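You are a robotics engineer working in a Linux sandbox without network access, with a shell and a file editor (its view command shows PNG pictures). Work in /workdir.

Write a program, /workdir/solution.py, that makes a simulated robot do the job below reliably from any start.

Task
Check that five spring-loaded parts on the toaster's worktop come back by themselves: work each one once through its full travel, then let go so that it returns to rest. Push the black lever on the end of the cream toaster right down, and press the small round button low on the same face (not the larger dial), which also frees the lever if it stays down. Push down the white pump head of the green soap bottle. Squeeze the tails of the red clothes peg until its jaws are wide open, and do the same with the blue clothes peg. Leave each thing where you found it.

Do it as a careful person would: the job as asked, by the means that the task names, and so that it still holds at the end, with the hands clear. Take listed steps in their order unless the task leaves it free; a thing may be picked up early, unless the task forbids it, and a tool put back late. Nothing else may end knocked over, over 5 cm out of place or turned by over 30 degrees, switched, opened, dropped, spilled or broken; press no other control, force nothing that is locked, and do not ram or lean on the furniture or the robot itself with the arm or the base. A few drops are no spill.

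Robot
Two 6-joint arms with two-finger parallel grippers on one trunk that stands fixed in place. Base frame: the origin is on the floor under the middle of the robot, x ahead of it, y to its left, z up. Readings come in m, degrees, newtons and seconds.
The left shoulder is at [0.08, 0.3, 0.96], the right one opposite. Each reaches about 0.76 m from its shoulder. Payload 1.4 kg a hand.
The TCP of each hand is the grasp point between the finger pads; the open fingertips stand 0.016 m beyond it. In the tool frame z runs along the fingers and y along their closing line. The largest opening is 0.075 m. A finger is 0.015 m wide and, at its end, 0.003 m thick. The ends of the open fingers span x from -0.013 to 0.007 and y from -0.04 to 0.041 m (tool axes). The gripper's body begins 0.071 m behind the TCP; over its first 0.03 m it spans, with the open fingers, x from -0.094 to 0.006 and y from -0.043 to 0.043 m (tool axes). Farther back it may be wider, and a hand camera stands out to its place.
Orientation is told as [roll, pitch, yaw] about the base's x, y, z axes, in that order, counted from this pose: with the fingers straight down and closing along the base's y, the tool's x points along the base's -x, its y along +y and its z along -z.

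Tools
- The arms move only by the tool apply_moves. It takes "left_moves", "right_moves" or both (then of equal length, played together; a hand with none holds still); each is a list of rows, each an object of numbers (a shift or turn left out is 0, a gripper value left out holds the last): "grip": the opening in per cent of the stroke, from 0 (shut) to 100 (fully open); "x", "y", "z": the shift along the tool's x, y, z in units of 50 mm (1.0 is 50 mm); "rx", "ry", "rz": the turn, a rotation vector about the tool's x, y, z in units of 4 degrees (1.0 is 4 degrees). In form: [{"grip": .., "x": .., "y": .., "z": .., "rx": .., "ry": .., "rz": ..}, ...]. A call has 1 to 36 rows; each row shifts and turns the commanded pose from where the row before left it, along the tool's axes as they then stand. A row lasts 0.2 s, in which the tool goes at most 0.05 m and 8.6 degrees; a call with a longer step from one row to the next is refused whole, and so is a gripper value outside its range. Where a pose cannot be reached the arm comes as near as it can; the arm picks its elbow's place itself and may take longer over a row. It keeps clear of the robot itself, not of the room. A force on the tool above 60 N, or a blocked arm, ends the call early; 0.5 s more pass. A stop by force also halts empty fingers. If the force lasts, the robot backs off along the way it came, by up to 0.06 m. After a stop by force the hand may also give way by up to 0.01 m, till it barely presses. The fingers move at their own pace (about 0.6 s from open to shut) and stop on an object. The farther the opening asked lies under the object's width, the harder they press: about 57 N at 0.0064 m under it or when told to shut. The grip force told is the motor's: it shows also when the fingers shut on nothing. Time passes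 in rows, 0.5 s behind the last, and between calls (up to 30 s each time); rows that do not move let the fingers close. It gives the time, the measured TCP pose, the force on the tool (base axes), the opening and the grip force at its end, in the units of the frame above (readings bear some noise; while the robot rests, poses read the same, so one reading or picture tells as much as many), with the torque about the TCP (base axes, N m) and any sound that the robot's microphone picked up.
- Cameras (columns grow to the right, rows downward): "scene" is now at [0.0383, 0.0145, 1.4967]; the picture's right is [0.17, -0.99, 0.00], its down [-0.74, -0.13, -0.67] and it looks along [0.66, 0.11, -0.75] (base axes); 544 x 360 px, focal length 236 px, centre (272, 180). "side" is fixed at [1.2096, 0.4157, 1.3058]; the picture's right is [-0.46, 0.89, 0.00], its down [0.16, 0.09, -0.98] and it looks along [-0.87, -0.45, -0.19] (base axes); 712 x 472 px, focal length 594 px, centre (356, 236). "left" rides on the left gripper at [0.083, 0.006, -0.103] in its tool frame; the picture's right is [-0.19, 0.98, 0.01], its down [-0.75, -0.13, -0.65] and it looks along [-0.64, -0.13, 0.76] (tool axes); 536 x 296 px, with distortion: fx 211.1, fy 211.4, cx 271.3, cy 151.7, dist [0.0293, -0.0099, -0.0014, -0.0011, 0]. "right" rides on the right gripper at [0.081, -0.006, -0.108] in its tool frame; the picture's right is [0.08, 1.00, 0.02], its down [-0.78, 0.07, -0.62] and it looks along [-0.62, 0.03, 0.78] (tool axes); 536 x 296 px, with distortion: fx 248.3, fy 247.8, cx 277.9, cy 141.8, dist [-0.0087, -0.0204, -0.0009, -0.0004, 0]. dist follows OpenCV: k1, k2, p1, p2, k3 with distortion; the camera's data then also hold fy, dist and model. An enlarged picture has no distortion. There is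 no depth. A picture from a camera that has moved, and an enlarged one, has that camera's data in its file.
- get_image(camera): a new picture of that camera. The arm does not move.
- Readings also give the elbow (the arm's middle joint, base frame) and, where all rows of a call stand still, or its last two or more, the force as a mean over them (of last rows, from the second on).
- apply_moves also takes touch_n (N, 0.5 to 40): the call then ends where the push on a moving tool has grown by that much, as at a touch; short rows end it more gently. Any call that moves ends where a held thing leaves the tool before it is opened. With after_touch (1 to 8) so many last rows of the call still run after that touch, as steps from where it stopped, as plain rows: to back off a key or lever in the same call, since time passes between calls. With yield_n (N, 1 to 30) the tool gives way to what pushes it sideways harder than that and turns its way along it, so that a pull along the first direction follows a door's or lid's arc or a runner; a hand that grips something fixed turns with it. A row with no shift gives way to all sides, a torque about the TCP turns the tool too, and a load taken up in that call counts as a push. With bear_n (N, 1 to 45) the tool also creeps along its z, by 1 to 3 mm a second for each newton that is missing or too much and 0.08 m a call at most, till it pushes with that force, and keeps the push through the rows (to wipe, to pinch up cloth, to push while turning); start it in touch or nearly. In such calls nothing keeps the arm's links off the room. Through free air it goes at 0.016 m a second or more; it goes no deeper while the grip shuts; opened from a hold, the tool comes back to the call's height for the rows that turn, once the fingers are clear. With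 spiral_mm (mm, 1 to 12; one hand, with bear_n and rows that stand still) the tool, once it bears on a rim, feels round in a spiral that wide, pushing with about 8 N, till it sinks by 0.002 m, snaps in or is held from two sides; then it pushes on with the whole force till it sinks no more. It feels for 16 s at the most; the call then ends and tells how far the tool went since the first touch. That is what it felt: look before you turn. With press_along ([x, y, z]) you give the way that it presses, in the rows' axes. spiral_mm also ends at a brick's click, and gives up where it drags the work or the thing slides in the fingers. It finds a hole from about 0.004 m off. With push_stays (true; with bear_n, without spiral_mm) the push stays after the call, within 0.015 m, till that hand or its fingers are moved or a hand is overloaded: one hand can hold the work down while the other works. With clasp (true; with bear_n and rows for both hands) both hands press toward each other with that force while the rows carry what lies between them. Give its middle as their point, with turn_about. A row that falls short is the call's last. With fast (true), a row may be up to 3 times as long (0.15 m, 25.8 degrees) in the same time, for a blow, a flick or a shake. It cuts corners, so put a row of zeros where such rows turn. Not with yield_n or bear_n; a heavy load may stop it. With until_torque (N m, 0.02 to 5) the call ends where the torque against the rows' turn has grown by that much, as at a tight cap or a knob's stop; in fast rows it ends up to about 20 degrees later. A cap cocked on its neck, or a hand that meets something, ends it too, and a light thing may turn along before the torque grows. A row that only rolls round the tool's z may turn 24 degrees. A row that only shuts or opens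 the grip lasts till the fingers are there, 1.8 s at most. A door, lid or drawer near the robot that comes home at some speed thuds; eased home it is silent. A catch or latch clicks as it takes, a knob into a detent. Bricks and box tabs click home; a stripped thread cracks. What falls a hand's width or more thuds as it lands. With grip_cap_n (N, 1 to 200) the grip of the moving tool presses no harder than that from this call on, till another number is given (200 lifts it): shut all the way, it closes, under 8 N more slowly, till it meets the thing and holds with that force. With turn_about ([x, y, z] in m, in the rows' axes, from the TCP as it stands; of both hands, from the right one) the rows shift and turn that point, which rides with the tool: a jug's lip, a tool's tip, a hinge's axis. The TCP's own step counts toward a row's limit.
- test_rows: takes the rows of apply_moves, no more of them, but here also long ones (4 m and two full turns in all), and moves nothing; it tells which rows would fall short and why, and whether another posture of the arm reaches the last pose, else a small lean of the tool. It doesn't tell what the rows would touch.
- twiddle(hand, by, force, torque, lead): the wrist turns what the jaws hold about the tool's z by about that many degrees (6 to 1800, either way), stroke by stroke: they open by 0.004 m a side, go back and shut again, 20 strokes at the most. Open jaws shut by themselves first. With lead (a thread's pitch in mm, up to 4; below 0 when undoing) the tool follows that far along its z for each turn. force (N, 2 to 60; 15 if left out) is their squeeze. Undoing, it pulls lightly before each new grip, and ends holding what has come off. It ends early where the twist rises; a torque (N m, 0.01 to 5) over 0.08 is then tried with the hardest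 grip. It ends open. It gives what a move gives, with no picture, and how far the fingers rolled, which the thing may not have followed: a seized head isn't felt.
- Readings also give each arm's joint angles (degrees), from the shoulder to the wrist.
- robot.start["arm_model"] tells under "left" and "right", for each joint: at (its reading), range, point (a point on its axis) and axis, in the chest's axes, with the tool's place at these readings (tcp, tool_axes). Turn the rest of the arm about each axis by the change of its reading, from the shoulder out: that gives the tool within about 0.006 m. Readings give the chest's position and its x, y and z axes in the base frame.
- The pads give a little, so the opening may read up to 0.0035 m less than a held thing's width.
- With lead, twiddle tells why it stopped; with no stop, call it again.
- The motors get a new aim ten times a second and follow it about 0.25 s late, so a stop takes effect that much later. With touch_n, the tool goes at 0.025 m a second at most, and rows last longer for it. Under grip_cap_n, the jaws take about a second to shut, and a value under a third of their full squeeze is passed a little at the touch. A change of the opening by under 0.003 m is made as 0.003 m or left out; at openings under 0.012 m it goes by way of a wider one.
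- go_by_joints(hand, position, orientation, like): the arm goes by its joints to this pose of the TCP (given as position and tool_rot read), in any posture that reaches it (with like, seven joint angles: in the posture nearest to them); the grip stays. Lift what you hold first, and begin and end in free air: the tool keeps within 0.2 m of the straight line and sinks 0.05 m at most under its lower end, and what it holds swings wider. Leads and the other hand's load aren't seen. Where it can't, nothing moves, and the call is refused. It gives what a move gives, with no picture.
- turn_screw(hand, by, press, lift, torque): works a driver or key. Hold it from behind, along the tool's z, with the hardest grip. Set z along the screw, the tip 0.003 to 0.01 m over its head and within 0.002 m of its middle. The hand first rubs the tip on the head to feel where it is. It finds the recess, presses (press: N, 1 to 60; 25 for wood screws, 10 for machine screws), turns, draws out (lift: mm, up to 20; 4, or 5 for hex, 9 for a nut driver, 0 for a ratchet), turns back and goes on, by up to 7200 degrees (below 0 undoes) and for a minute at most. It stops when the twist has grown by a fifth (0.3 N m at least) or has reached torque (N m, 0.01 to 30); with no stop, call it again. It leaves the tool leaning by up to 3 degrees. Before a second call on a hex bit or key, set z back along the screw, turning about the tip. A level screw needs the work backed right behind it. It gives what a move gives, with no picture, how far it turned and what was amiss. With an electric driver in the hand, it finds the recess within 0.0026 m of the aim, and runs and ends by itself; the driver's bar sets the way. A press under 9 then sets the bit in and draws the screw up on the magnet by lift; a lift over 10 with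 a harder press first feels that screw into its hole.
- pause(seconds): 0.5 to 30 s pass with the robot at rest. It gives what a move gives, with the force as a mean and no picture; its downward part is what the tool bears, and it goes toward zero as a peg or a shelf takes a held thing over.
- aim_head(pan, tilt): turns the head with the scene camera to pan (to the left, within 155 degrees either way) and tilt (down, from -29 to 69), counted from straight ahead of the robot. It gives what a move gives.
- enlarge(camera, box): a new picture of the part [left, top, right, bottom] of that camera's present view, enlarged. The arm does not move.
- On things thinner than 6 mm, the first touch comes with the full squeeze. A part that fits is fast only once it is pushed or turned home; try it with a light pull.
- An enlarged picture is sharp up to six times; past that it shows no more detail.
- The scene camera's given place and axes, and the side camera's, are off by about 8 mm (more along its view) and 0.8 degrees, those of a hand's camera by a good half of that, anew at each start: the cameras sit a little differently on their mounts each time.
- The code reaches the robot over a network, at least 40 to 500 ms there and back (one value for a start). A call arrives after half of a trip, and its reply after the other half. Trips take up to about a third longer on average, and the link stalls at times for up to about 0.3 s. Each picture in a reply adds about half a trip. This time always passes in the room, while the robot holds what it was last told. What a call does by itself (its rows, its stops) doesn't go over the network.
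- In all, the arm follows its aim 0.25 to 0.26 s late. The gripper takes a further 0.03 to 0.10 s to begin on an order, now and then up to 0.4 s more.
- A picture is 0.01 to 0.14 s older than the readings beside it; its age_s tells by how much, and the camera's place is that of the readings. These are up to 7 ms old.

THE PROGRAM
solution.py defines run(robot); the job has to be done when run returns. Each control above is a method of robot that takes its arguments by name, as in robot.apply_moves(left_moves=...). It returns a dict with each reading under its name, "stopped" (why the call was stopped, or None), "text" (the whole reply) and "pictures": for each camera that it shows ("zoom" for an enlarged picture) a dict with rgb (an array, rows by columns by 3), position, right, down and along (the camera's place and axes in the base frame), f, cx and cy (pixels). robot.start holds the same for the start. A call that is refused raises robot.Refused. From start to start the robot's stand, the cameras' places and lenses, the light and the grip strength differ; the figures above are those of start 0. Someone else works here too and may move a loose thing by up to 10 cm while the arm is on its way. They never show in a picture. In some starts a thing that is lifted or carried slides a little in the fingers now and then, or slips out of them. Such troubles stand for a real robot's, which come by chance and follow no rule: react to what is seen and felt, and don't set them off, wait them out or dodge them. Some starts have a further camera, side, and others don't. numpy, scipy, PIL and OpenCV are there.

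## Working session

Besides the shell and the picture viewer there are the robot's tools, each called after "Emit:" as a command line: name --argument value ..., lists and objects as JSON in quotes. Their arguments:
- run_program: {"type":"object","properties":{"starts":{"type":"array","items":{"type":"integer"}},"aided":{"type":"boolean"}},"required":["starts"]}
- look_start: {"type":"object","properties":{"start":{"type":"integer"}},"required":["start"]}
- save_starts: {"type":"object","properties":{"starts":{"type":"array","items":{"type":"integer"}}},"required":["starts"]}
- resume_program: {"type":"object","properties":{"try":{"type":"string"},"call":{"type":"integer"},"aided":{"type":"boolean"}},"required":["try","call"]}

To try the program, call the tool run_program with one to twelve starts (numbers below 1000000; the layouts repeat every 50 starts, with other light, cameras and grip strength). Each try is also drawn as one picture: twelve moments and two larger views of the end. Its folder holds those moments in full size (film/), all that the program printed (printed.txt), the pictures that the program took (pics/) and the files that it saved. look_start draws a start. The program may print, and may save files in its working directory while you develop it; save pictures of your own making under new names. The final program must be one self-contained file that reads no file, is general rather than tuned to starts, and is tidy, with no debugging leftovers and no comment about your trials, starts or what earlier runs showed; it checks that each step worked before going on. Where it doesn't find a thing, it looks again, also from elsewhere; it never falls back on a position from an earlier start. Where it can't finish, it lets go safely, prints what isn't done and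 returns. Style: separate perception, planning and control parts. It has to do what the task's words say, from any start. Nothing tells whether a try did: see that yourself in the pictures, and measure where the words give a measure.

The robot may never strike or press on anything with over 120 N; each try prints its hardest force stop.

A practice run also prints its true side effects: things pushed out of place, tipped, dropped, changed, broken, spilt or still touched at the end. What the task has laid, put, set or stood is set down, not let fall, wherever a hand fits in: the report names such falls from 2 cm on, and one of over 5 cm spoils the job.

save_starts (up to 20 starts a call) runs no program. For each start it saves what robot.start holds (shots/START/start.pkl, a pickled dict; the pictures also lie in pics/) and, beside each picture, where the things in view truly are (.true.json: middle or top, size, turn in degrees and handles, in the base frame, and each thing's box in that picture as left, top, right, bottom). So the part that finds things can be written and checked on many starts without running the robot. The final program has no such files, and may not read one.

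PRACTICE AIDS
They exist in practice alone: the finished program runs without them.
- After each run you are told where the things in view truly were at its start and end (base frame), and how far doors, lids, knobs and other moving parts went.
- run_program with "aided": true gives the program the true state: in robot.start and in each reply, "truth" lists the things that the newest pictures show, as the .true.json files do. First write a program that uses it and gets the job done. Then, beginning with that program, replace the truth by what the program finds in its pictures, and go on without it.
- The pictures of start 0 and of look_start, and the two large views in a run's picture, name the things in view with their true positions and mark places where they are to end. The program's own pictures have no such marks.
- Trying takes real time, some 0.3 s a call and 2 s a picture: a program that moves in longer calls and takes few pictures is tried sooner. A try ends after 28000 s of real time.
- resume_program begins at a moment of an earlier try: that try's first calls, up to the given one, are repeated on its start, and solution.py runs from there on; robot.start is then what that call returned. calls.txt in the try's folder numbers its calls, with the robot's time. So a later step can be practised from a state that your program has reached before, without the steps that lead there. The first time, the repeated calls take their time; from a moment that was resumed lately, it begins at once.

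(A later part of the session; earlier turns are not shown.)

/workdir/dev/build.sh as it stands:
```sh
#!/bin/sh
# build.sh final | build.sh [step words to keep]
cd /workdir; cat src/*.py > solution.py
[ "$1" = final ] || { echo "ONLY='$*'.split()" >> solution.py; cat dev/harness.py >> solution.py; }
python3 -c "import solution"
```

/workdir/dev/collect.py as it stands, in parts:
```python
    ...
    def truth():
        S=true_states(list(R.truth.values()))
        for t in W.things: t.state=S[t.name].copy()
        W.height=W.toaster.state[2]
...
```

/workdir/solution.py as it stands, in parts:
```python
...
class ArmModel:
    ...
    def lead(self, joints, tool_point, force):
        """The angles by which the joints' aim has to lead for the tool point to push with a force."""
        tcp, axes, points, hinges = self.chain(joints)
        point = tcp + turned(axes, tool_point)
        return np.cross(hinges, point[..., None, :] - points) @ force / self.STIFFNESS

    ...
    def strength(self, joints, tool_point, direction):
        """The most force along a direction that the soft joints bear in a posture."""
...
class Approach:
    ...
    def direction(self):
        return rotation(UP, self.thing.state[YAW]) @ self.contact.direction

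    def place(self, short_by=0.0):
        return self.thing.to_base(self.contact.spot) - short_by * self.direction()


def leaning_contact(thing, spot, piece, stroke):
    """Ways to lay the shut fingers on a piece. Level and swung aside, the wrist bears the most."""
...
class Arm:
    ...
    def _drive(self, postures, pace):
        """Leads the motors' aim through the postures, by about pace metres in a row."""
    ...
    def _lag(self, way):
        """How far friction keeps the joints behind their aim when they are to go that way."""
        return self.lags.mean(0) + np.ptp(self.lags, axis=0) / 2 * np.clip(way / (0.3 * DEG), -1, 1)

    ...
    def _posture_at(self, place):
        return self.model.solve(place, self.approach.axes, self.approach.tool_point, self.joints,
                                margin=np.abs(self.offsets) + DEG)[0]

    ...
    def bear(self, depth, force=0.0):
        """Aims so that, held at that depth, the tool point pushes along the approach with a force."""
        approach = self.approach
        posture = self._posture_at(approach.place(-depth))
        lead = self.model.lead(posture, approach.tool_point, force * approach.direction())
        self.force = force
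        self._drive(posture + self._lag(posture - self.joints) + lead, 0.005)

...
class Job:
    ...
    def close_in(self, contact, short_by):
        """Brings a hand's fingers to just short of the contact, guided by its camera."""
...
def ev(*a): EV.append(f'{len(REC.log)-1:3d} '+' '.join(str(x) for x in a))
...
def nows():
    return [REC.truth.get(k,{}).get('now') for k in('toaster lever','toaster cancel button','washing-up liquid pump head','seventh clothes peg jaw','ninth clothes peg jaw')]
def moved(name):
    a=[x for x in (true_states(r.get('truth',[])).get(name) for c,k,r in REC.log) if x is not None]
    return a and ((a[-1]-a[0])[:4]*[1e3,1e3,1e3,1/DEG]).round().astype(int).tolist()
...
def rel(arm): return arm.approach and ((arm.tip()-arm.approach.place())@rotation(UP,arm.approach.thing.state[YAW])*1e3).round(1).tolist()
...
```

Emit:
run_program --starts '[8,58,5,55,2]' --aided true

```text
start 8: the program ran to its end; ended at 67 s after 34 calls; force stops 0; side effects: none; picture: runs/037_start8/film.png
truly, at the start (base frame, m): toaster lever middle [0.688, -0.265, 1.03], slid to -0.0 (shut 0.0, open 0.076); washing-up liquid pump head middle [0.63, 0.065, 1.068], slid to -0.0 (shut 0.0, open 0.016); seventh clothes peg jaw middle [0.569, -0.004, 0.909], turned to -0.0 degrees (shut 0.0, open 16.0); ninth clothes peg jaw middle [0.478, -0.149, 0.909], turned to -0.0 degrees (shut 0.0, open 16.0); clothes peg middle [0.485, -0.146, 0.909], turned 33.0 degrees; toaster browning dial middle [0.595, -0.2, 0.942], turned to 100.0 degrees (shut 0.0, open 250.0); washing-up liquid pump middle [0.635, 0.082, 0.971], turned -17.0 degrees; toaster middle [0.708, -0.289, 0.999], turned -140.0 degrees
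truly, at the end (base frame, m): toaster lever middle [0.688, -0.265, 1.03], slid to -0.0 (shut 0.0, open 0.076); toaster cancel button middle [0.644, -0.164, 0.942], slid to -0.0 (shut 0.0, open 0.002); washing-up liquid pump head middle [0.63, 0.065, 1.068], slid to -0.0 (shut 0.0, open 0.016); seventh clothes peg jaw middle [0.569, -0.004, 0.909], turned to -0.0 degrees (shut 0.0, open 16.0); ninth clothes peg jaw middle [0.478, -0.149, 0.909], turned to -0.0 degrees (shut 0.0, open 16.0); clothes peg middle [0.485, -0.146, 0.909], turned 33.0 degrees; toaster browning dial middle [0.595, -0.2, 0.942], turned to 100.0 degrees (shut 0.0, open 250.0); toaster middle [0.708, -0.289, 0.999], turned -140.0 degrees; washing-up liquid pump middle [0.635, 0.082, 0.971], turned -16.0 degrees; hood isolator switch middle [0.714, -0.515, 1.2], turned to 0.0 degrees (shut 0.0, open 50.0); fridge isolator switch middle [0.745, -0.49, 1.2], turned to 0.0 degrees (shut 0.0, open 50.0); clothes peg middle [0.577, -0.007, 0.909], turned -12.0 degrees
truly, parts that move: toaster lever slides from 0 (shut) to 76 (open) mm: -0 at the start, -0 to -0 on the way, -0 at the end; washing-up liquid pump head slides from 0 (shut) to 16 (open) mm: -0 at the start, -0 to 16 on the way, -0 at the end; seventh clothes peg jaw turns from 0 (shut) to 16 (open) degrees: -0 at the start, -0 to -0 on the way, -0 at the end; ninth clothes peg jaw turns from 0 (shut) to 16 (open) degrees: -0 at the start, -0 to -0 on the way, -0 at the end; toaster browning dial turns from 0 (shut) to 250 (open) degrees: 100 at the start, 100 to 100 on the way, 100 at the end; hood isolator switch turns from 0 (shut) to 50 (open) degrees: 0 at the start, 0 to 0 on the way, 0 at the end; fridge isolator switch turns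 from 0 (shut) to 50 (open) degrees: 0 at the start, 0 to 0 on the way, 0 at the end; toaster cancel button slides from 0 (shut) to 2 (open) mm: -0 at the start, -0 to -0 on the way, -0 at the end

start 58: the program ran to its end; ended at 86 s after 35 calls; force stops 0; side effects: spilled 3 ml or g; picture: runs/037_start58/film.png
truly, at the start (base frame, m): toaster lever middle [0.688, -0.265, 1.03], slid to -0.0 (shut 0.0, open 0.076); toaster cancel button middle [0.644, -0.164, 0.942], slid to -0.0 (shut 0.0, open 0.002); washing-up liquid pump head middle [0.63, 0.065, 1.068], slid to -0.0 (shut 0.0, open 0.016); seventh clothes peg jaw middle [0.569, -0.004, 0.909], turned to -0.0 degrees (shut 0.0, open 16.0); ninth clothes peg jaw middle [0.478, -0.149, 0.909], turned to -0.0 degrees (shut 0.0, open 16.0); clothes peg middle [0.485, -0.146, 0.909], turned 33.0 degrees; toaster browning dial middle [0.595, -0.2, 0.942], turned to 100.0 degrees (shut 0.0, open 250.0); washing-up liquid pump middle [0.635, 0.082, 0.971], turned -17.0 degrees; clothes peg middle [0.577, -0.007, 0.909], turned -12.0 degrees; toaster middle [0.708, -0.289, 0.999], turned -140.0 degrees
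truly, at the end (base frame, m): toaster lever middle [0.688, -0.265, 1.03], slid to -0.0 (shut 0.0, open 0.076); toaster cancel button middle [0.644, -0.164, 0.942], slid to -0.0 (shut 0.0, open 0.002); washing-up liquid pump head middle [0.63, 0.065, 1.068], slid to -0.0 (shut 0.0, open 0.016); seventh clothes peg jaw middle [0.569, -0.004, 0.909], turned to -0.0 degrees (shut 0.0, open 16.0); ninth clothes peg jaw middle [0.478, -0.149, 0.909], turned to -0.0 degrees (shut 0.0, open 16.0); clothes peg middle [0.485, -0.146, 0.909], turned 33.0 degrees; toaster browning dial middle [0.595, -0.2, 0.942], turned to 100.0 degrees (shut 0.0, open 250.0); toaster middle [0.708, -0.289, 0.999], turned -140.0 degrees; washing-up liquid pump middle [0.635, 0.082, 0.971], turned -17.0 degrees; fridge isolator switch middle [0.745, -0.49, 1.2], turned to 0.0 degrees (shut 0.0, open 50.0); clothes peg middle [0.577, -0.007, 0.909], turned -12.0 degrees
truly, parts that move: toaster lever slides from 0 (shut) to 76 (open) mm: -0 at the start, -0 to -0 on the way, -0 at the end; toaster cancel button slides from 0 (shut) to 2 (open) mm: -0 at the start, -0 to -0 on the way, -0 at the end; washing-up liquid pump head slides from 0 (shut) to 16 (open) mm: -0 at the start, -0 to 16 on the way, -0 at the end; seventh clothes peg jaw turns from 0 (shut) to 16 (open) degrees: -0 at the start, -0 to -0 on the way, -0 at the end; ninth clothes peg jaw turns from 0 (shut) to 16 (open) degrees: -0 at the start, -0 to -0 on the way, -0 at the end; toaster browning dial turns from 0 (shut) to 250 (open) degrees: 100 at the start, 100 to 100 on the way, 100 at the end; hood isolator switch turns from 0 (shut) to 50 (open) degrees: 0 at the start, 0 to 0 on the way, 0 at the end; fridge isolator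 switch turns from 0 (shut) to 50 (open) degrees: 0 at the start, 0 to 0 on the way, 0 at the end

start 5: the program ran to its end; ended at 74 s after 35 calls; force stops 0; side effects: spilled 3 ml or g; picture: runs/037_start5/film.png
truly, at the start (base frame, m): toaster lever middle [0.703, -0.239, 1.045], slid to -0.0 (shut 0.0, open 0.076); toaster cancel button middle [0.661, -0.138, 0.956], slid to -0.0 (shut 0.0, open 0.002); washing-up liquid pump head middle [0.671, 0.048, 1.082], slid to -0.0 (shut 0.0, open 0.016); seventh clothes peg jaw middle [0.573, 0.001, 0.923], turned to -0.0 degrees (shut 0.0, open 16.0); ninth clothes peg jaw middle [0.513, -0.049, 0.923], turned to -0.0 degrees (shut 0.0, open 16.0); toaster browning dial middle [0.612, -0.172, 0.956], turned to 100.0 degrees (shut 0.0, open 250.0); clothes peg middle [0.521, -0.048, 0.923], turned 13.0 degrees; toaster middle [0.723, -0.264, 1.013], turned -141.0 degrees; clothes peg middle [0.581, 0.005, 0.923], turned 37.0 degrees; washing-up liquid pump middle [0.684, 0.06, 0.986], turned -48.0 degrees
truly, at the end (base frame, m): toaster lever middle [0.703, -0.239, 1.045], slid to -0.0 (shut 0.0, open 0.076); toaster cancel button middle [0.661, -0.138, 0.956], slid to -0.0 (shut 0.0, open 0.002); washing-up liquid pump head middle [0.671, 0.048, 1.082], slid to -0.0 (shut 0.0, open 0.016); seventh clothes peg jaw middle [0.573, 0.001, 0.923], turned to -0.0 degrees (shut 0.0, open 16.0); ninth clothes peg jaw middle [0.513, -0.049, 0.923], turned to -0.0 degrees (shut 0.0, open 16.0); toaster browning dial middle [0.612, -0.172, 0.956], turned to 100.0 degrees (shut 0.0, open 250.0); clothes peg middle [0.521, -0.048, 0.923], turned 13.0 degrees; toaster middle [0.723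, -0.264, 1.013], turned -141.0 degrees; hood isolator switch middle [0.724, -0.49, 1.214], turned to 0.0 degrees (shut 0.0, open 50.0); clothes peg middle [0.581, 0.005, 0.923], turned 37.0 degrees; washing-up liquid pump middle [0.684, 0.06, 0.986], turned -48.0 degrees; fridge isolator switch middle [0.756, -0.465, 1.214], turned to 0.0 degrees (shut 0.0, open 50.0)
truly, parts that move: toaster lever slides from 0 (shut) to 76 (open) mm: -0 at the start, -0 to -0 on the way, -0 at the end; toaster cancel button slides from 0 (shut) to 2 (open) mm: -0 at the start, -0 to -0 on the way, -0 at the end; washing-up liquid pump head slides from 0 (shut) to 16 (open) mm: -0 at the start, -0 to 16 on the way, -0 at the end; seventh clothes peg jaw turns from 0 (shut) to 16 (open) degrees: -0 at the start, -0 to -0 on the way, -0 at the end; ninth clothes peg jaw turns from 0 (shut) to 16 (open) degrees: -0 at the start, -0 to -0 on the way, -0 at the end; toaster browning dial turns from 0 (shut) to 250 (open) degrees: 100 at the start, 100 to 100 on the way, 100 at the end; hood isolator switch turns from 0 (shut) to 50 (open) degrees: 0 at the start, 0 to 0 on the way, 0 at the end; fridge isolator switch turns from 0 (shut) to 50 (open) degrees: 0 at the start, 0 to 0 on the way, 0 at the end

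start 55: the program ran to its end; ended at 46 s after 34 calls; force stops 0; side effects: none; picture: runs/037_start55/film.png
truly, at the start (base frame, m): toaster lever middle [0.703, -0.239, 1.045], slid to -0.0 (shut 0.0, open 0.076); toaster cancel button middle [0.661, -0.138, 0.956], slid to -0.0 (shut 0.0, open 0.002); washing-up liquid pump head middle [0.671, 0.048, 1.082], slid to -0.0 (shut 0.0, open 0.016); seventh clothes peg jaw middle [0.573, 0.001, 0.923], turned to -0.0 degrees (shut 0.0, open 16.0); ninth clothes peg jaw middle [0.513, -0.049, 0.923], turned to -0.0 degrees (shut 0.0, open 16.0); toaster browning dial middle [0.612, -0.172, 0.956], turned to 100.0 degrees (shut 0.0, open 250.0); clothes peg middle [0.521, -0.048, 0.923], turned 13.0 degrees; toaster middle [0.723, -0.264, 1.013], turned -141.0 degrees; clothes peg middle [0.581, 0.005, 0.923], turned 37.0 degrees; washing-up liquid pump middle [0.684, 0.06, 0.986], turned -48.0 degrees
truly, at the end (base frame, m): toaster lever middle [0.703, -0.239, 1.045], slid to -0.0 (shut 0.0, open 0.076); toaster cancel button middle [0.661, -0.138, 0.956], slid to -0.0 (shut 0.0, open 0.002); washing-up liquid pump head middle [0.671, 0.048, 1.082], slid to -0.0 (shut 0.0, open 0.016); seventh clothes peg jaw middle [0.573, 0.001, 0.923], turned to -0.0 degrees (shut 0.0, open 16.0); ninth clothes peg jaw middle [0.513, -0.049, 0.923], turned to -0.0 degrees (shut 0.0, open 16.0); toaster browning dial middle [0.612, -0.172, 0.956], turned to 100.0 degrees (shut 0.0, open 250.0); clothes peg middle [0.521, -0.048, 0.923], turned 13.0 degrees; toaster middle [0.723, -0.264, 1.013], turned -141.0 degrees; hood isolator switch middle [0.724, -0.49, 1.214], turned to 0.0 degrees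 (shut 0.0, open 50.0); clothes peg middle [0.581, 0.005, 0.923], turned 37.0 degrees; washing-up liquid pump middle [0.684, 0.06, 0.986], turned -47.0 degrees; fridge isolator switch middle [0.756, -0.465, 1.214], turned to 0.0 degrees (shut 0.0, open 50.0)
truly, parts that move: toaster lever slides from 0 (shut) to 76 (open) mm: -0 at the start, -0 to -0 on the way, -0 at the end; toaster cancel button slides from 0 (shut) to 2 (open) mm: -0 at the start, -0 to -0 on the way, -0 at the end; washing-up liquid pump head slides from 0 (shut) to 16 (open) mm: -0 at the start, -0 to 16 on the way, -0 at the end; seventh clothes peg jaw turns from 0 (shut) to 16 (open) degrees: -0 at the start, -0 to -0 on the way, -0 at the end; ninth clothes peg jaw turns from 0 (shut) to 16 (open) degrees: -0 at the start, -0 to -0 on the way, -0 at the end; toaster browning dial turns from 0 (shut) to 250 (open) degrees: 100 at the start, 100 to 100 on the way, 100 at the end; hood isolator switch turns from 0 (shut) to 50 (open) degrees: 0 at the start, 0 to 0 on the way, 0 at the end; fridge isolator switch turns from 0 (shut) to 50 (open) degrees: 0 at the start, 0 to 0 on the way, 0 at the end

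start 2: the program ran to its end; ended at 209 s after 54 calls; force stops 0; side effects: spilled 3 ml or g; picture: runs/037_start2/film.png
truly, at the start (base frame, m): toaster lever middle [0.614, -0.236, 1.031], slid to -0.0 (shut 0.0, open 0.076); toaster cancel button middle [0.568, -0.136, 0.942], slid to -0.0 (shut 0.0, open 0.002); washing-up liquid pump head middle [0.591, 0.068, 1.068], slid to -0.0 (shut 0.0, open 0.016); seventh clothes peg jaw middle [0.473, 0.029, 0.91], turned to -0.0 degrees (shut 0.0, open 16.0); ninth clothes peg jaw middle [0.392, -0.103, 0.91], turned to -0.0 degrees (shut 0.0, open 16.0); clothes peg middle [0.401, -0.102, 0.91], turned 11.0 degrees; toaster browning dial middle [0.52, -0.172, 0.942], turned to 100.0 degrees (shut 0.0, open 250.0); clothes peg middle [0.482, 0.03, 0.91], turned 17.0 degrees; washing-up liquid pump middle [0.609, 0.073, 0.972], turned -73.0 degrees; toaster middle [0.634, -0.26, 0.999], turned -140.0 degrees
truly, at the end (base frame, m): toaster lever middle [0.614, -0.236, 1.031], slid to -0.0 (shut 0.0, open 0.076); toaster cancel button middle [0.568, -0.136, 0.942], slid to -0.0 (shut 0.0, open 0.002); washing-up liquid pump head middle [0.592, 0.067, 1.069], slid to -0.0 (shut 0.0, open 0.016); seventh clothes peg jaw middle [0.473, 0.029, 0.91], turned to -0.0 degrees (shut 0.0, open 16.0); ninth clothes peg jaw middle [0.392, -0.103, 0.91], turned to -0.0 degrees (shut 0.0, open 16.0); toaster browning dial middle [0.52, -0.172, 0.942], turned to 100.0 degrees (shut 0.0, open 250.0); clothes peg middle [0.401, -0.102, 0.91], turned 11.0 degrees; toaster middle [0.634, -0.26, 0.999], turned -140.0 degrees; hood isolator switch middle [0.641, -0.487, 1.2], turned to 0.0 degrees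 (shut 0.0, open 50.0); fridge isolator switch middle [0.672, -0.461, 1.2], turned to 0.0 degrees (shut 0.0, open 50.0); clothes peg middle [0.482, 0.03, 0.91], turned 17.0 degrees; oven isolator switch middle [0.703, -0.435, 1.2], turned to 0.0 degrees (shut 0.0, open 50.0); washing-up liquid pump middle [0.609, 0.073, 0.972], turned -72.0 degrees; dishwasher isolator switch middle [0.733, -0.409, 1.2], turned to 0.0 degrees (shut 0.0, open 50.0)
truly, parts that move: toaster lever slides from 0 (shut) to 76 (open) mm: -0 at the start, -0 to -0 on the way, -0 at the end; toaster cancel button slides from 0 (shut) to 2 (open) mm: -0 at the start, -0 to -0 on the way, -0 at the end; washing-up liquid pump head slides from 0 (shut) to 16 (open) mm: -0 at the start, -0 to 16 on the way, -0 at the end; seventh clothes peg jaw turns from 0 (shut) to 16 (open) degrees: -0 at the start, -0 to -0 on the way, -0 at the end; ninth clothes peg jaw turns from 0 (shut) to 16 (open) degrees: -0 at the start, -0 to -0 on the way, -0 at the end; toaster browning dial turns from 0 (shut) to 250 (open) degrees: 100 at the start, 100 to 100 on the way, 100 at the end; hood isolator switch turns from 0 (shut) to 50 (open) degrees: 0 at the start, 0 to 0 on the way, 0 at the end; fridge isolator switch turns from 0 (shut) to 50 (open) degrees: 0 at the start, 0 to 0 on the way, 0 at the end
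```

```bash
cd /workdir && grep -h -E "PRINT|ramp" runs/037_*/events.txt | cut -c1-150
```

```text
 15 PRINT /workdir/runs/037_start2
 43 bear ramp 18 35 rel [-1.1, -2.0, -23.7] [-0.0, -0.0, 0.016, -0.0, -0.0] [0, 0, 0, 1]
 45 bear ramp 0 18 rel [-0.7, -3.2, 4.0] [-0.0, -0.0, -0.0, -0.0, -0.0] [0, 0, 0, 1]
 47 PRINT after the soap pump: the left arm is held back
 54 PRINT All five parts came back.
 15 PRINT /workdir/runs/037_start5
 26 bear ramp 16 10 rel [-0.2, -0.8, -26.1] [-0.0, -0.0, 0.016, -0.0, -0.0] [0, 0, 0, 0]
 28 bear ramp 0 17 rel [-1.0, -0.1, 0.5] [-0.0, -0.0, -0.0, -0.0, -0.0] [0, 0, 0, 0]
 35 PRINT All five parts came back.
 15 PRINT /workdir/runs/037_start55
 26 bear ramp 16 12 rel [-0.3, 0.2, -30.9] [-0.0, -0.0, 0.016, -0.0, -0.0] [0, 0, 0, 0]
 27 bear ramp 0 13 rel [0.6, 0.2, 8.8] [-0.0, -0.0, -0.0, -0.0, -0.0] [0, 0, 0, 1]
 34 PRINT All five parts came back.
 15 PRINT /workdir/runs/037_start58
 26 bear ramp 18 4 rel [-0.8, 1.1, -26.4] [-0.0, -0.0, 0.016, -0.0, -0.0] [0, 0, 0, 0]
 28 bear ramp 0 18 rel [1.0, -1.7, 3.3] [-0.0, -0.0, -0.0, -0.0, -0.0] [0, 0, 0, 0]
 35 PRINT All five parts came back.
 15 PRINT /workdir/runs/037_start8
 25 bear ramp 12 19 rel [-1.4, 1.2, -21.5] [-0.0, -0.0, 0.016, -0.0, -0.0] [0, 0, 0, 0]
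 27 bear ramp 0 3 rel [-0.7, -1.7, 5.8] [-0.0, -0.0, -0.0, -0.0, -0.0] [0, 0, 0, 1]
 34 PRINT All five parts came back.
```

```bash
cd /workdir
sh dev/build.sh pump && cat > dev/x2.py <<'EOF'

def ramp(arm,stations,pace):
    a=arm.approach; P=[]
    way=arm._posture_at(a.place(-stations[-1][0]))-arm.joints
    for depth,force in stations:
        p=arm._posture_at(a.place(-depth)); P.append(p+arm._lag(way)+arm.model.lead(p,a.tool_point,force*a.direction()))
    arm.force=force
    arm._drive(np.array(P),pace); ev('bear ramp',force,len(REC.log[-1][1][arm.side+'_moves']),'rel',rel(arm),REC.last[arm.side+'_ft_force'],nows()[2],moved('soap bottle'),REC.truth['washing-up liquid pump']['tilt'])
def pd(s,t):
    arm = s.close_in(leaning_contact(t, t.SPOTS[0], t.PART, t.STROKE), 0.008)
    a=arm.approach
    F=min(45,arm.model.strength(arm._posture_at(a.place(-0.03))-arm.offsets,a.tool_point,a.direction()))
    arm.bear(-0.002)
    st=[(0.019+0.0004*f,f) for f in (min(16,F-1),F)]
    ramp(arm,st,0.02)
    ramp(arm,st[:1]+[(0,0),(-0.008,0)],0.02)
Job.push_down=pd
EOF
cat dev/x2.py >> solution.py
```

```text
(no output)
```

Emit:
run_program --starts '[8,5,2,58,1,10,9]' --aided true

```text
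start 8: the program ran to its end; ended at 52 s after 32 calls; force stops 0; side effects: none; picture: runs/038_start8/film.png
truly, at the start (base frame, m): toaster lever middle [0.688, -0.265, 1.03], slid to -0.0 (shut 0.0, open 0.076); washing-up liquid pump head middle [0.63, 0.065, 1.068], slid to -0.0 (shut 0.0, open 0.016); seventh clothes peg jaw middle [0.569, -0.004, 0.909], turned to -0.0 degrees (shut 0.0, open 16.0); ninth clothes peg jaw middle [0.478, -0.149, 0.909], turned to -0.0 degrees (shut 0.0, open 16.0); clothes peg middle [0.485, -0.146, 0.909], turned 33.0 degrees; toaster browning dial middle [0.595, -0.2, 0.942], turned to 100.0 degrees (shut 0.0, open 250.0); washing-up liquid pump middle [0.635, 0.082, 0.971], turned -17.0 degrees; toaster middle [0.708, -0.289, 0.999], turned -140.0 degrees
truly, at the end (base frame, m): toaster lever middle [0.688, -0.265, 1.03], slid to -0.0 (shut 0.0, open 0.076); toaster cancel button middle [0.644, -0.164, 0.942], slid to -0.0 (shut 0.0, open 0.002); washing-up liquid pump head middle [0.63, 0.065, 1.068], slid to -0.0 (shut 0.0, open 0.016); seventh clothes peg jaw middle [0.569, -0.004, 0.909], turned to -0.0 degrees (shut 0.0, open 16.0); ninth clothes peg jaw middle [0.478, -0.149, 0.909], turned to -0.0 degrees (shut 0.0, open 16.0); clothes peg middle [0.485, -0.146, 0.909], turned 33.0 degrees; toaster browning dial middle [0.595, -0.2, 0.942], turned to 100.0 degrees (shut 0.0, open 250.0); toaster middle [0.708, -0.289, 0.999], turned -140.0 degrees; washing-up liquid pump middle [0.635, 0.082, 0.971], turned -16.0 degrees; hood isolator switch middle [0.714, -0.515, 1.2], turned to 0.0 degrees (shut 0.0, open 50.0); fridge isolator switch middle [0.745, -0.49, 1.2], turned to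 0.0 degrees (shut 0.0, open 50.0); clothes peg middle [0.577, -0.007, 0.909], turned -12.0 degrees
truly, parts that move: toaster lever slides from 0 (shut) to 76 (open) mm: -0 at the start, -0 to -0 on the way, -0 at the end; washing-up liquid pump head slides from 0 (shut) to 16 (open) mm: -0 at the start, -0 to 16 on the way, -0 at the end; seventh clothes peg jaw turns from 0 (shut) to 16 (open) degrees: -0 at the start, -0 to -0 on the way, -0 at the end; ninth clothes peg jaw turns from 0 (shut) to 16 (open) degrees: -0 at the start, -0 to -0 on the way, -0 at the end; toaster browning dial turns from 0 (shut) to 250 (open) degrees: 100 at the start, 100 to 100 on the way, 100 at the end; hood isolator switch turns from 0 (shut) to 50 (open) degrees: 0 at the start, 0 to 0 on the way, 0 at the end; fridge isolator switch turns from 0 (shut) to 50 (open) degrees: 0 at the start, 0 to 0 on the way, 0 at the end; toaster cancel button slides from 0 (shut) to 2 (open) mm: -0 at the start, -0 to -0 on the way, -0 at the end

start 5: the program ran to its end; ended at 51 s after 32 calls; force stops 0; side effects: spilled 3 ml or g; picture: runs/038_start5/film.png
truly, at the start (base frame, m): toaster lever middle [0.703, -0.239, 1.045], slid to -0.0 (shut 0.0, open 0.076); toaster cancel button middle [0.661, -0.138, 0.956], slid to -0.0 (shut 0.0, open 0.002); washing-up liquid pump head middle [0.671, 0.048, 1.082], slid to -0.0 (shut 0.0, open 0.016); seventh clothes peg jaw middle [0.573, 0.001, 0.923], turned to -0.0 degrees (shut 0.0, open 16.0); ninth clothes peg jaw middle [0.513, -0.049, 0.923], turned to -0.0 degrees (shut 0.0, open 16.0); toaster browning dial middle [0.612, -0.172, 0.956], turned to 100.0 degrees (shut 0.0, open 250.0); clothes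 peg middle [0.521, -0.048, 0.923], turned 13.0 degrees; toaster middle [0.723, -0.264, 1.013], turned -141.0 degrees; clothes peg middle [0.581, 0.005, 0.923], turned 37.0 degrees; washing-up liquid pump middle [0.684, 0.06, 0.986], turned -48.0 degrees
truly, at the end (base frame, m): toaster lever middle [0.703, -0.239, 1.045], slid to -0.0 (shut 0.0, open 0.076); toaster cancel button middle [0.661, -0.138, 0.956], slid to -0.0 (shut 0.0, open 0.002); washing-up liquid pump head middle [0.671, 0.048, 1.082], slid to -0.0 (shut 0.0, open 0.016); seventh clothes peg jaw middle [0.573, 0.001, 0.923], turned to -0.0 degrees (shut 0.0, open 16.0); ninth clothes peg jaw middle [0.513, -0.049, 0.923], turned to -0.0 degrees (shut 0.0, open 16.0); toaster browning dial middle [0.612, -0.172, 0.956], turned to 100.0 degrees (shut 0.0, open 250.0); clothes peg middle [0.521, -0.048, 0.923], turned 13.0 degrees; toaster middle [0.723, -0.264, 1.013], turned -141.0 degrees; hood isolator switch middle [0.724, -0.49, 1.214], turned to 0.0 degrees (shut 0.0, open 50.0); clothes peg middle [0.581, 0.005, 0.923], turned 37.0 degrees; washing-up liquid pump middle [0.684, 0.06, 0.986], turned -48.0 degrees; fridge isolator switch middle [0.756, -0.465, 1.214], turned to 0.0 degrees (shut 0.0, open 50.0)
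truly, parts that move: toaster lever slides from 0 (shut) to 76 (open) mm: -0 at the start, -0 to -0 on the way, -0 at the end; toaster cancel button slides from 0 (shut) to 2 (open) mm: -0 at the start, -0 to -0 on the way, -0 at the end; washing-up liquid pump head slides from 0 (shut) to 16 (open) mm: -0 at the start, -0 to 16 on the way, -0 at the end; seventh clothes peg jaw turns from 0 (shut) to 16 (open) degrees: -0 at the start, -0 to -0 on the way, -0 at the end; ninth clothes peg jaw turns from 0 (shut) to 16 (open) degrees: -0 at the start, -0 to -0 on the way, -0 at the end; toaster browning dial turns from 0 (shut) to 250 (open) degrees: 100 at the start, 100 to 100 on the way, 100 at the end; hood isolator switch turns from 0 (shut) to 50 (open) degrees: 0 at the start, 0 to 0 on the way, 0 at the end; fridge isolator switch turns from 0 (shut) to 50 (open) degrees: 0 at the start, 0 to 0 on the way, 0 at the end

start 2: the program ran to its end; ended at 47 s after 32 calls; force stops 0; side effects: none; picture: runs/038_start2/film.png
truly, at the start (base frame, m): toaster lever middle [0.614, -0.236, 1.031], slid to -0.0 (shut 0.0, open 0.076); toaster cancel button middle [0.568, -0.136, 0.942], slid to -0.0 (shut 0.0, open 0.002); washing-up liquid pump head middle [0.591, 0.068, 1.068], slid to -0.0 (shut 0.0, open 0.016); seventh clothes peg jaw middle [0.473, 0.029, 0.91], turned to -0.0 degrees (shut 0.0, open 16.0); ninth clothes peg jaw middle [0.392, -0.103, 0.91], turned to -0.0 degrees (shut 0.0, open 16.0); clothes peg middle [0.401, -0.102, 0.91], turned 11.0 degrees; toaster browning dial middle [0.52, -0.172, 0.942], turned to 100.0 degrees (shut 0.0, open 250.0); clothes peg middle [0.482, 0.03, 0.91], turned 17.0 degrees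; washing-up liquid pump middle [0.609, 0.073, 0.972], turned -73.0 degrees; toaster middle [0.634, -0.26, 0.999], turned -140.0 degrees
truly, at the end (base frame, m): toaster lever middle [0.614, -0.236, 1.031], slid to -0.0 (shut 0.0, open 0.076); toaster cancel button middle [0.568, -0.136, 0.942], slid to -0.0 (shut 0.0, open 0.002); washing-up liquid pump head middle [0.591, 0.068, 1.069], slid to -0.0 (shut 0.0, open 0.016); seventh clothes peg jaw middle [0.473, 0.029, 0.91], turned to -0.0 degrees (shut 0.0, open 16.0); ninth clothes peg jaw middle [0.392, -0.103, 0.91], turned to -0.0 degrees (shut 0.0, open 16.0); toaster browning dial middle [0.52, -0.172, 0.942], turned to 100.0 degrees (shut 0.0, open 250.0); clothes peg middle [0.401, -0.102, 0.91], turned 11.0 degrees; toaster middle [0.634, -0.26, 0.999], turned -140.0 degrees; hood isolator switch middle [0.641, -0.487, 1.2], turned to 0.0 degrees (shut 0.0, open 50.0); fridge isolator switch middle [0.672, -0.461, 1.2], turned to 0.0 degrees (shut 0.0, open 50.0); clothes peg middle [0.482, 0.03, 0.91], turned 17.0 degrees; oven isolator switch middle [0.703, -0.435, 1.2], turned to 0.0 degrees (shut 0.0, open 50.0); washing-up liquid pump middle [0.608, 0.073, 0.972], turned -73.0 degrees; dishwasher isolator switch middle [0.733, -0.409, 1.2], turned to 0.0 degrees (shut 0.0, open 50.0)
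truly, parts that move: toaster lever slides from 0 (shut) to 76 (open) mm: -0 at the start, -0 to -0 on the way, -0 at the end; toaster cancel button slides from 0 (shut) to 2 (open) mm: -0 at the start, -0 to -0 on the way, -0 at the end; washing-up liquid pump head slides from 0 (shut) to 16 (open) mm: -0 at the start, -0 to 16 on the way, -0 at the end; seventh clothes peg jaw turns from 0 (shut) to 16 (open) degrees: -0 at the start, -0 to -0 on the way, -0 at the end; ninth clothes peg jaw turns from 0 (shut) to 16 (open) degrees: -0 at the start, -0 to -0 on the way, -0 at the end; toaster browning dial turns from 0 (shut) to 250 (open) degrees: 100 at the start, 100 to 100 on the way, 100 at the end; hood isolator switch turns from 0 (shut) to 50 (open) degrees: 0 at the start, 0 to 0 on the way, 0 at the end; fridge isolator switch turns from 0 (shut) to 50 (open) degrees: 0 at the start, 0 to 0 on the way, 0 at the end

start 58: the program ran to its end; ended at 63 s after 32 calls; force stops 0; side effects: none; picture: runs/038_start58/film.png
truly, at the start (base frame, m): toaster lever middle [0.688, -0.265, 1.03], slid to -0.0 (shut 0.0, open 0.076); toaster cancel button middle [0.644, -0.164, 0.942], slid to -0.0 (shut 0.0, open 0.002); washing-up liquid pump head middle [0.63, 0.065, 1.068], slid to -0.0 (shut 0.0, open 0.016); seventh clothes peg jaw middle [0.569, -0.004, 0.909], turned to -0.0 degrees (shut 0.0, open 16.0); ninth clothes peg jaw middle [0.478, -0.149, 0.909], turned to -0.0 degrees (shut 0.0, open 16.0); clothes peg middle [0.485, -0.146, 0.909], turned 33.0 degrees; toaster browning dial middle [0.595, -0.2, 0.942], turned to 100.0 degrees (shut 0.0, open 250.0); washing-up liquid pump middle [0.635, 0.082, 0.971], turned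 -17.0 degrees; clothes peg middle [0.577, -0.007, 0.909], turned -12.0 degrees; toaster middle [0.708, -0.289, 0.999], turned -140.0 degrees
truly, at the end (base frame, m): toaster lever middle [0.688, -0.265, 1.03], slid to -0.0 (shut 0.0, open 0.076); toaster cancel button middle [0.644, -0.164, 0.942], slid to -0.0 (shut 0.0, open 0.002); washing-up liquid pump head middle [0.63, 0.065, 1.068], slid to -0.0 (shut 0.0, open 0.016); seventh clothes peg jaw middle [0.569, -0.004, 0.909], turned to -0.0 degrees (shut 0.0, open 16.0); ninth clothes peg jaw middle [0.478, -0.149, 0.909], turned to -0.0 degrees (shut 0.0, open 16.0); clothes peg middle [0.485, -0.146, 0.909], turned 33.0 degrees; toaster browning dial middle [0.595, -0.2, 0.942], turned to 100.0 degrees (shut 0.0, open 250.0); toaster middle [0.708, -0.289, 0.999], turned -140.0 degrees; washing-up liquid pump middle [0.635, 0.082, 0.971], turned -17.0 degrees; hood isolator switch middle [0.714, -0.515, 1.2], turned to 0.0 degrees (shut 0.0, open 50.0); fridge isolator switch middle [0.745, -0.49, 1.2], turned to 0.0 degrees (shut 0.0, open 50.0); clothes peg middle [0.577, -0.007, 0.909], turned -12.0 degrees
truly, parts that move: toaster lever slides from 0 (shut) to 76 (open) mm: -0 at the start, -0 to -0 on the way, -0 at the end; toaster cancel button slides from 0 (shut) to 2 (open) mm: -0 at the start, -0 to -0 on the way, -0 at the end; washing-up liquid pump head slides from 0 (shut) to 16 (open) mm: -0 at the start, -0 to 16 on the way, -0 at the end; seventh clothes peg jaw turns from 0 (shut) to 16 (open) degrees: -0 at the start, -0 to -0 on the way, -0 at the end; ninth clothes peg jaw turns from 0 (shut) to 16 (open) degrees: -0 at the start, -0 to -0 on the way, -0 at the end; toaster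 browning dial turns from 0 (shut) to 250 (open) degrees: 100 at the start, 100 to 100 on the way, 100 at the end; hood isolator switch turns from 0 (shut) to 50 (open) degrees: 0 at the start, 0 to 0 on the way, 0 at the end; fridge isolator switch turns from 0 (shut) to 50 (open) degrees: 0 at the start, 0 to 0 on the way, 0 at the end

start 1: the program ran to its end; ended at 50 s after 34 calls; force stops 0; side effects: none; picture: runs/038_start1/film.png
truly, at the start (base frame, m): toaster lever middle [0.713, -0.237, 1.033], slid to -0.0 (shut 0.0, open 0.076); washing-up liquid pump head middle [0.627, 0.12, 1.071], slid to -0.0 (shut 0.0, open 0.016); seventh clothes peg jaw middle [0.584, 0.077, 0.912], turned to -0.0 degrees (shut 0.0, open 16.0); ninth clothes peg jaw middle [0.492, -0.099, 0.912], turned to -0.0 degrees (shut 0.0, open 16.0); clothes peg middle [0.501, -0.095, 0.912], turned 32.0 degrees; toaster browning dial middle [0.621, -0.17, 0.945], turned to 100.0 degrees (shut 0.0, open 250.0); clothes peg middle [0.594, 0.078, 0.912], turned 11.0 degrees; washing-up liquid pump middle [0.642, 0.131, 0.974], turned -53.0 degrees; toaster middle [0.732, -0.261, 1.002], turned -141.0 degrees
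truly, at the end (base frame, m): toaster lever middle [0.713, -0.237, 1.033], slid to -0.0 (shut 0.0, open 0.076); washing-up liquid pump head middle [0.627, 0.12, 1.071], slid to -0.0 (shut 0.0, open 0.016); seventh clothes peg jaw middle [0.584, 0.077, 0.912], turned to -0.0 degrees (shut 0.0, open 16.0); ninth clothes peg jaw middle [0.492, -0.099, 0.912], turned to -0.0 degrees (shut 0.0, open 16.0); clothes peg middle [0.501, -0.095, 0.912], turned 32.0 degrees; toaster browning dial middle [0.621, -0.17, 0.945], turned to 100.0 degrees (shut 0.0, open 250.0); washing-up liquid pump middle [0.642, 0.131, 0.974], turned -53.0 degrees; clothes peg middle [0.594, 0.078, 0.912], turned 11.0 degrees; toaster middle [0.732, -0.261, 1.002], turned -141.0 degrees
truly, parts that move: toaster lever slides from 0 (shut) to 76 (open) mm: -0 at the start, -0 to -0 on the way, -0 at the end; washing-up liquid pump head slides from 0 (shut) to 16 (open) mm: -0 at the start, -0 to 16 on the way, -0 at the end; seventh clothes peg jaw turns from 0 (shut) to 16 (open) degrees: -0 at the start, -0 to -0 on the way, -0 at the end; ninth clothes peg jaw turns from 0 (shut) to 16 (open) degrees: -0 at the start, -0 to -0 on the way, -0 at the end; toaster browning dial turns from 0 (shut) to 250 (open) degrees: 100 at the start, 100 to 100 on the way, 100 at the end; toaster cancel button slides from 0 (shut) to 2 (open) mm: -0 at the start, -0 to -0 on the way, -0 at the end; kettle switch turns from 0 (shut) to 14 (open) degrees: 0 at the start, 0 to 0 on the way, 0 at the end; kettle lid turns from 0 (shut) to 82 (open) degrees: -0 at the start, -0 to -0 on the way, -0 at the end

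start 10: the program ran to its end; ended at 80 s after 51 calls; force stops 0; side effects: spilled 6 ml or g; picture: runs/038_start10/film.png
truly, at the start (base frame, m): toaster lever middle [0.646, -0.095, 1.043], slid to -0.0 (shut 0.0, open 0.076); washing-up liquid pump head middle [0.533, 0.195, 1.08], slid to -0.0 (shut 0.0, open 0.016); seventh clothes peg jaw middle [0.553, 0.135, 0.922], turned to -0.0 degrees (shut 0.0, open 16.0); ninth clothes peg jaw middle [0.405, 0.072, 0.922], turned to -0.0 degrees (shut 0.0, open 16.0); clothes peg middle [0.408, 0.081, 0.922], turned 78.0 degrees; washing-up liquid pump middle [0.546, 0.207, 0.984], turned -50.0 degrees; clothes peg middle [0.553, 0.144, 0.922], turned 100.0 degrees; toaster browning dial middle [0.542, -0.051, 0.954], turned to 100.0 degrees (shut 0.0, open 250.0); toaster middle [0.671, -0.114, 1.011], turned -128.0 degrees; baking cupboard right door middle [0.386, 0.136, 0.515], turned to 0.0 degrees (shut 0.0, open 100.0); saucepan middle [0.721, 0.363, 0.965], turned -83.0 degrees
truly, at the end (base frame, m): toaster lever middle [0.646, -0.095, 1.043], slid to -0.0 (shut 0.0, open 0.076); toaster cancel button middle [0.581, -0.006, 0.954], slid to -0.0 (shut 0.0, open 0.002); washing-up liquid pump head middle [0.533, 0.195, 1.08], slid to -0.0 (shut 0.0, open 0.016); seventh clothes peg jaw middle [0.553, 0.135, 0.922], turned to -0.0 degrees (shut 0.0, open 16.0); ninth clothes peg jaw middle [0.405, 0.072, 0.922], turned to -0.0 degrees (shut 0.0, open 16.0); washing-up liquid pump middle [0.547, 0.207, 0.984], turned -50.0 degrees; clothes peg middle [0.408, 0.081, 0.922], turned 78.0 degrees; clothes peg middle [0.553, 0.144, 0.922], turned 100.0 degrees; toaster browning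 dial middle [0.542, -0.051, 0.954], turned to 100.0 degrees (shut 0.0, open 250.0); saucepan lid middle [0.71, 0.445, 1.032], turned -83.0 degrees; saucepan middle [0.721, 0.363, 0.965], turned -83.0 degrees; hood isolator switch middle [0.725, -0.335, 1.212], turned to 0.0 degrees (shut 0.0, open 50.0); toaster middle [0.671, -0.114, 1.011], turned -128.0 degrees; fridge isolator switch middle [0.749, -0.303, 1.212], turned to 0.0 degrees (shut 0.0, open 50.0)
truly, parts that move: toaster lever slides from 0 (shut) to 76 (open) mm: -0 at the start, -0 to -0 on the way, -0 at the end; washing-up liquid pump head slides from 0 (shut) to 16 (open) mm: -0 at the start, -0 to 16 on the way, -0 at the end; seventh clothes peg jaw turns from 0 (shut) to 16 (open) degrees: -0 at the start, -0 to -0 on the way, -0 at the end; ninth clothes peg jaw turns from 0 (shut) to 16 (open) degrees: -0 at the start, -0 to -0 on the way, -0 at the end; toaster browning dial turns from 0 (shut) to 250 (open) degrees: 100 at the start, 100 to 100 on the way, 100 at the end; baking cupboard right door turns from 0 (shut) to 100 (open) degrees: 0 at the start, 0 to 0 on the way, 0 at the end; hood isolator switch turns from 0 (shut) to 50 (open) degrees: 0 at the start, 0 to 0 on the way, 0 at the end; fridge isolator switch turns from 0 (shut) to 50 (open) degrees: 0 at the start, 0 to 0 on the way, 0 at the end

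start 9: the program ran to its end; ended at 55 s after 34 calls; force stops 0; side effects: none; picture: runs/038_start9/film.png
truly, at the start (base frame, m): toaster lever middle [0.68, -0.156, 1.035], slid to -0.0 (shut 0.0, open 0.076); washing-up liquid pump head middle [0.568, 0.156, 1.073], slid to -0.0 (shut 0.0, open 0.016); seventh clothes peg jaw middle [0.482, 0.106, 0.914], turned to -0.0 degrees (shut 0.0, open 16.0); ninth clothes peg jaw middle [0.424, -0.092, 0.914], turned to -0.0 degrees (shut 0.0, open 16.0); clothes peg middle [0.492, 0.106, 0.914], turned 9.0 degrees; clothes peg middle [0.426, -0.083, 0.914], turned 87.0 degrees; washing-up liquid pump middle [0.567, 0.174, 0.976], turned 3.0 degrees; toaster browning dial middle [0.577, -0.109, 0.947], turned to 100.0 degrees (shut 0.0, open 250.0); toaster middle [0.704, -0.176, 1.004], turned -130.0 degrees; saucepan middle [0.762, 0.372, 0.957], turned -124.0 degrees; baking cupboard right door middle [0.428, 0.084, 0.508], turned to 0.0 degrees (shut 0.0, open 100.0)
truly, at the end (base frame, m): toaster lever middle [0.68, -0.156, 1.035], slid to -0.0 (shut 0.0, open 0.076); toaster cancel button middle [0.618, -0.065, 0.947], slid to -0.0 (shut 0.0, open 0.002); washing-up liquid pump head middle [0.568, 0.156, 1.073], slid to -0.0 (shut 0.0, open 0.016); seventh clothes peg jaw middle [0.482, 0.106, 0.914], turned to -0.0 degrees (shut 0.0, open 16.0); ninth clothes peg jaw middle [0.424, -0.092, 0.914], turned to -0.0 degrees (shut 0.0, open 16.0); washing-up liquid pump middle [0.567, 0.174, 0.976], turned 3.0 degrees; clothes peg middle [0.426, -0.083, 0.914], turned 87.0 degrees; clothes peg middle [0.492, 0.106, 0.914], turned 9.0 degrees; toaster browning dial middle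 [0.577, -0.109, 0.947], turned to 100.0 degrees (shut 0.0, open 250.0); toaster middle [0.704, -0.176, 1.004], turned -130.0 degrees; fridge isolator switch middle [0.775, -0.368, 1.205], turned to 0.0 degrees (shut 0.0, open 50.0)
truly, parts that move: toaster lever slides from 0 (shut) to 76 (open) mm: -0 at the start, -0 to -0 on the way, -0 at the end; washing-up liquid pump head slides from 0 (shut) to 16 (open) mm: -0 at the start, -0 to 16 on the way, -0 at the end; seventh clothes peg jaw turns from 0 (shut) to 16 (open) degrees: -0 at the start, -0 to -0 on the way, -0 at the end; ninth clothes peg jaw turns from 0 (shut) to 16 (open) degrees: -0 at the start, -0 to -0 on the way, -0 at the end; toaster browning dial turns from 0 (shut) to 250 (open) degrees: 100 at the start, 100 to 100 on the way, 100 at the end; baking cupboard right door turns from 0 (shut) to 100 (open) degrees: 0 at the start, 0 to 0 on the way, 0 at the end; toaster cancel button slides from 0 (shut) to 2 (open) mm: -0 at the start, -0 to -0 on the way, -0 at the end; kettle switch turns from 0 (shut) to 14 (open) degrees: 0 at the start, 0 to 0 on the way, 0 at the end
```

```bash
cd /workdir && grep -E "PRINT [^A]|ramp|STOP" runs/038_*/events.txt | sed 's/runs.038_//; s/.events.txt//' | cut -c1-150
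```

```text
start1: 26 bear ramp 32 13 rel [-2.5, 2.1, -35.7] [-3.4, -0.1, 31.6] 0.016 [0, 0, 0, 0] 0
start1: 27 bear ramp 0 15 rel [0.4, -2.3, 11.9] [-4.1, -0.4, -1.3] -0.0 [0, 0, 0, 0] 0
start10: 24 HEARD/STOP None stopped in row 13 (left hand): the arm was blocked (hand on something outside); the commanded pose is now the measured one
start10: 25 PRINT soap pump: the left arm stopped: stopped in row 13 (left hand): the arm was blocked (hand on something outside); the commanded pose 
start10: 43 bear ramp 45 13 rel [0.6, 1.0, -31.7] [-2.4, 0.7, 47.6] 0.016 [1, 0, 0, 0] 0
start10: 44 bear ramp 0 14 rel [0.3, 0.3, 5.3] [0.3, -0.7, -3.0] -0.0 [1, 0, 0, 0] 0
start2: 24 bear ramp 37 15 rel [-1.8, -0.3, -40.5] [-4.4, -0.3, 37.3] 0.016 [-1, 0, 0, 1] 0
start2: 25 bear ramp 0 15 rel [-0.3, -0.7, 4.8] [-1.4, 0.0, -2.8] -0.0 [-1, 0, 0, 0] 0
start5: 24 bear ramp 25 14 rel [-1.1, -0.2, -36.3] [1.7, 0.6, 24.9] 0.016 [0, 0, 0, 0] 0
start5: 25 bear ramp 0 14 rel [-0.3, 0.8, 7.8] [-8.9, 1.4, -0.6] -0.0 [0, 0, 0, 0] 0
start58: 24 bear ramp 34 14 rel [-1.0, 3.8, -38.0] [6.7, -0.7, 35.8] 0.016 [0, 0, 0, 0] 0
start58: 25 bear ramp 0 15 rel [0.3, -0.9, 14.3] [9.3, -0.8, -0.1] -0.0 [0, 0, 0, 0] 0
start8: 24 bear ramp 34 14 rel [-0.2, 3.1, -39.0] [-3.2, -0.4, 34.8] 0.016 [0, 0, 0, 1] 0
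start8: 25 bear ramp 0 15 rel [-0.6, -3.2, 16.5] [-6.4, 0.6, -1.3] -0.0 [0, 0, 0, 1] 0
start9: 26 bear ramp 43 14 rel [-0.6, 1.7, -32.5] [1.1, 1.0, 45.1] 0.016 [0, 0, 0, 0] 0
start9: 27 bear ramp 0 15 rel [-0.5, 0.9, 3.2] [-0.2, 1.1, -2.5] -0.0 [0, 0, 0, 0] 0
```

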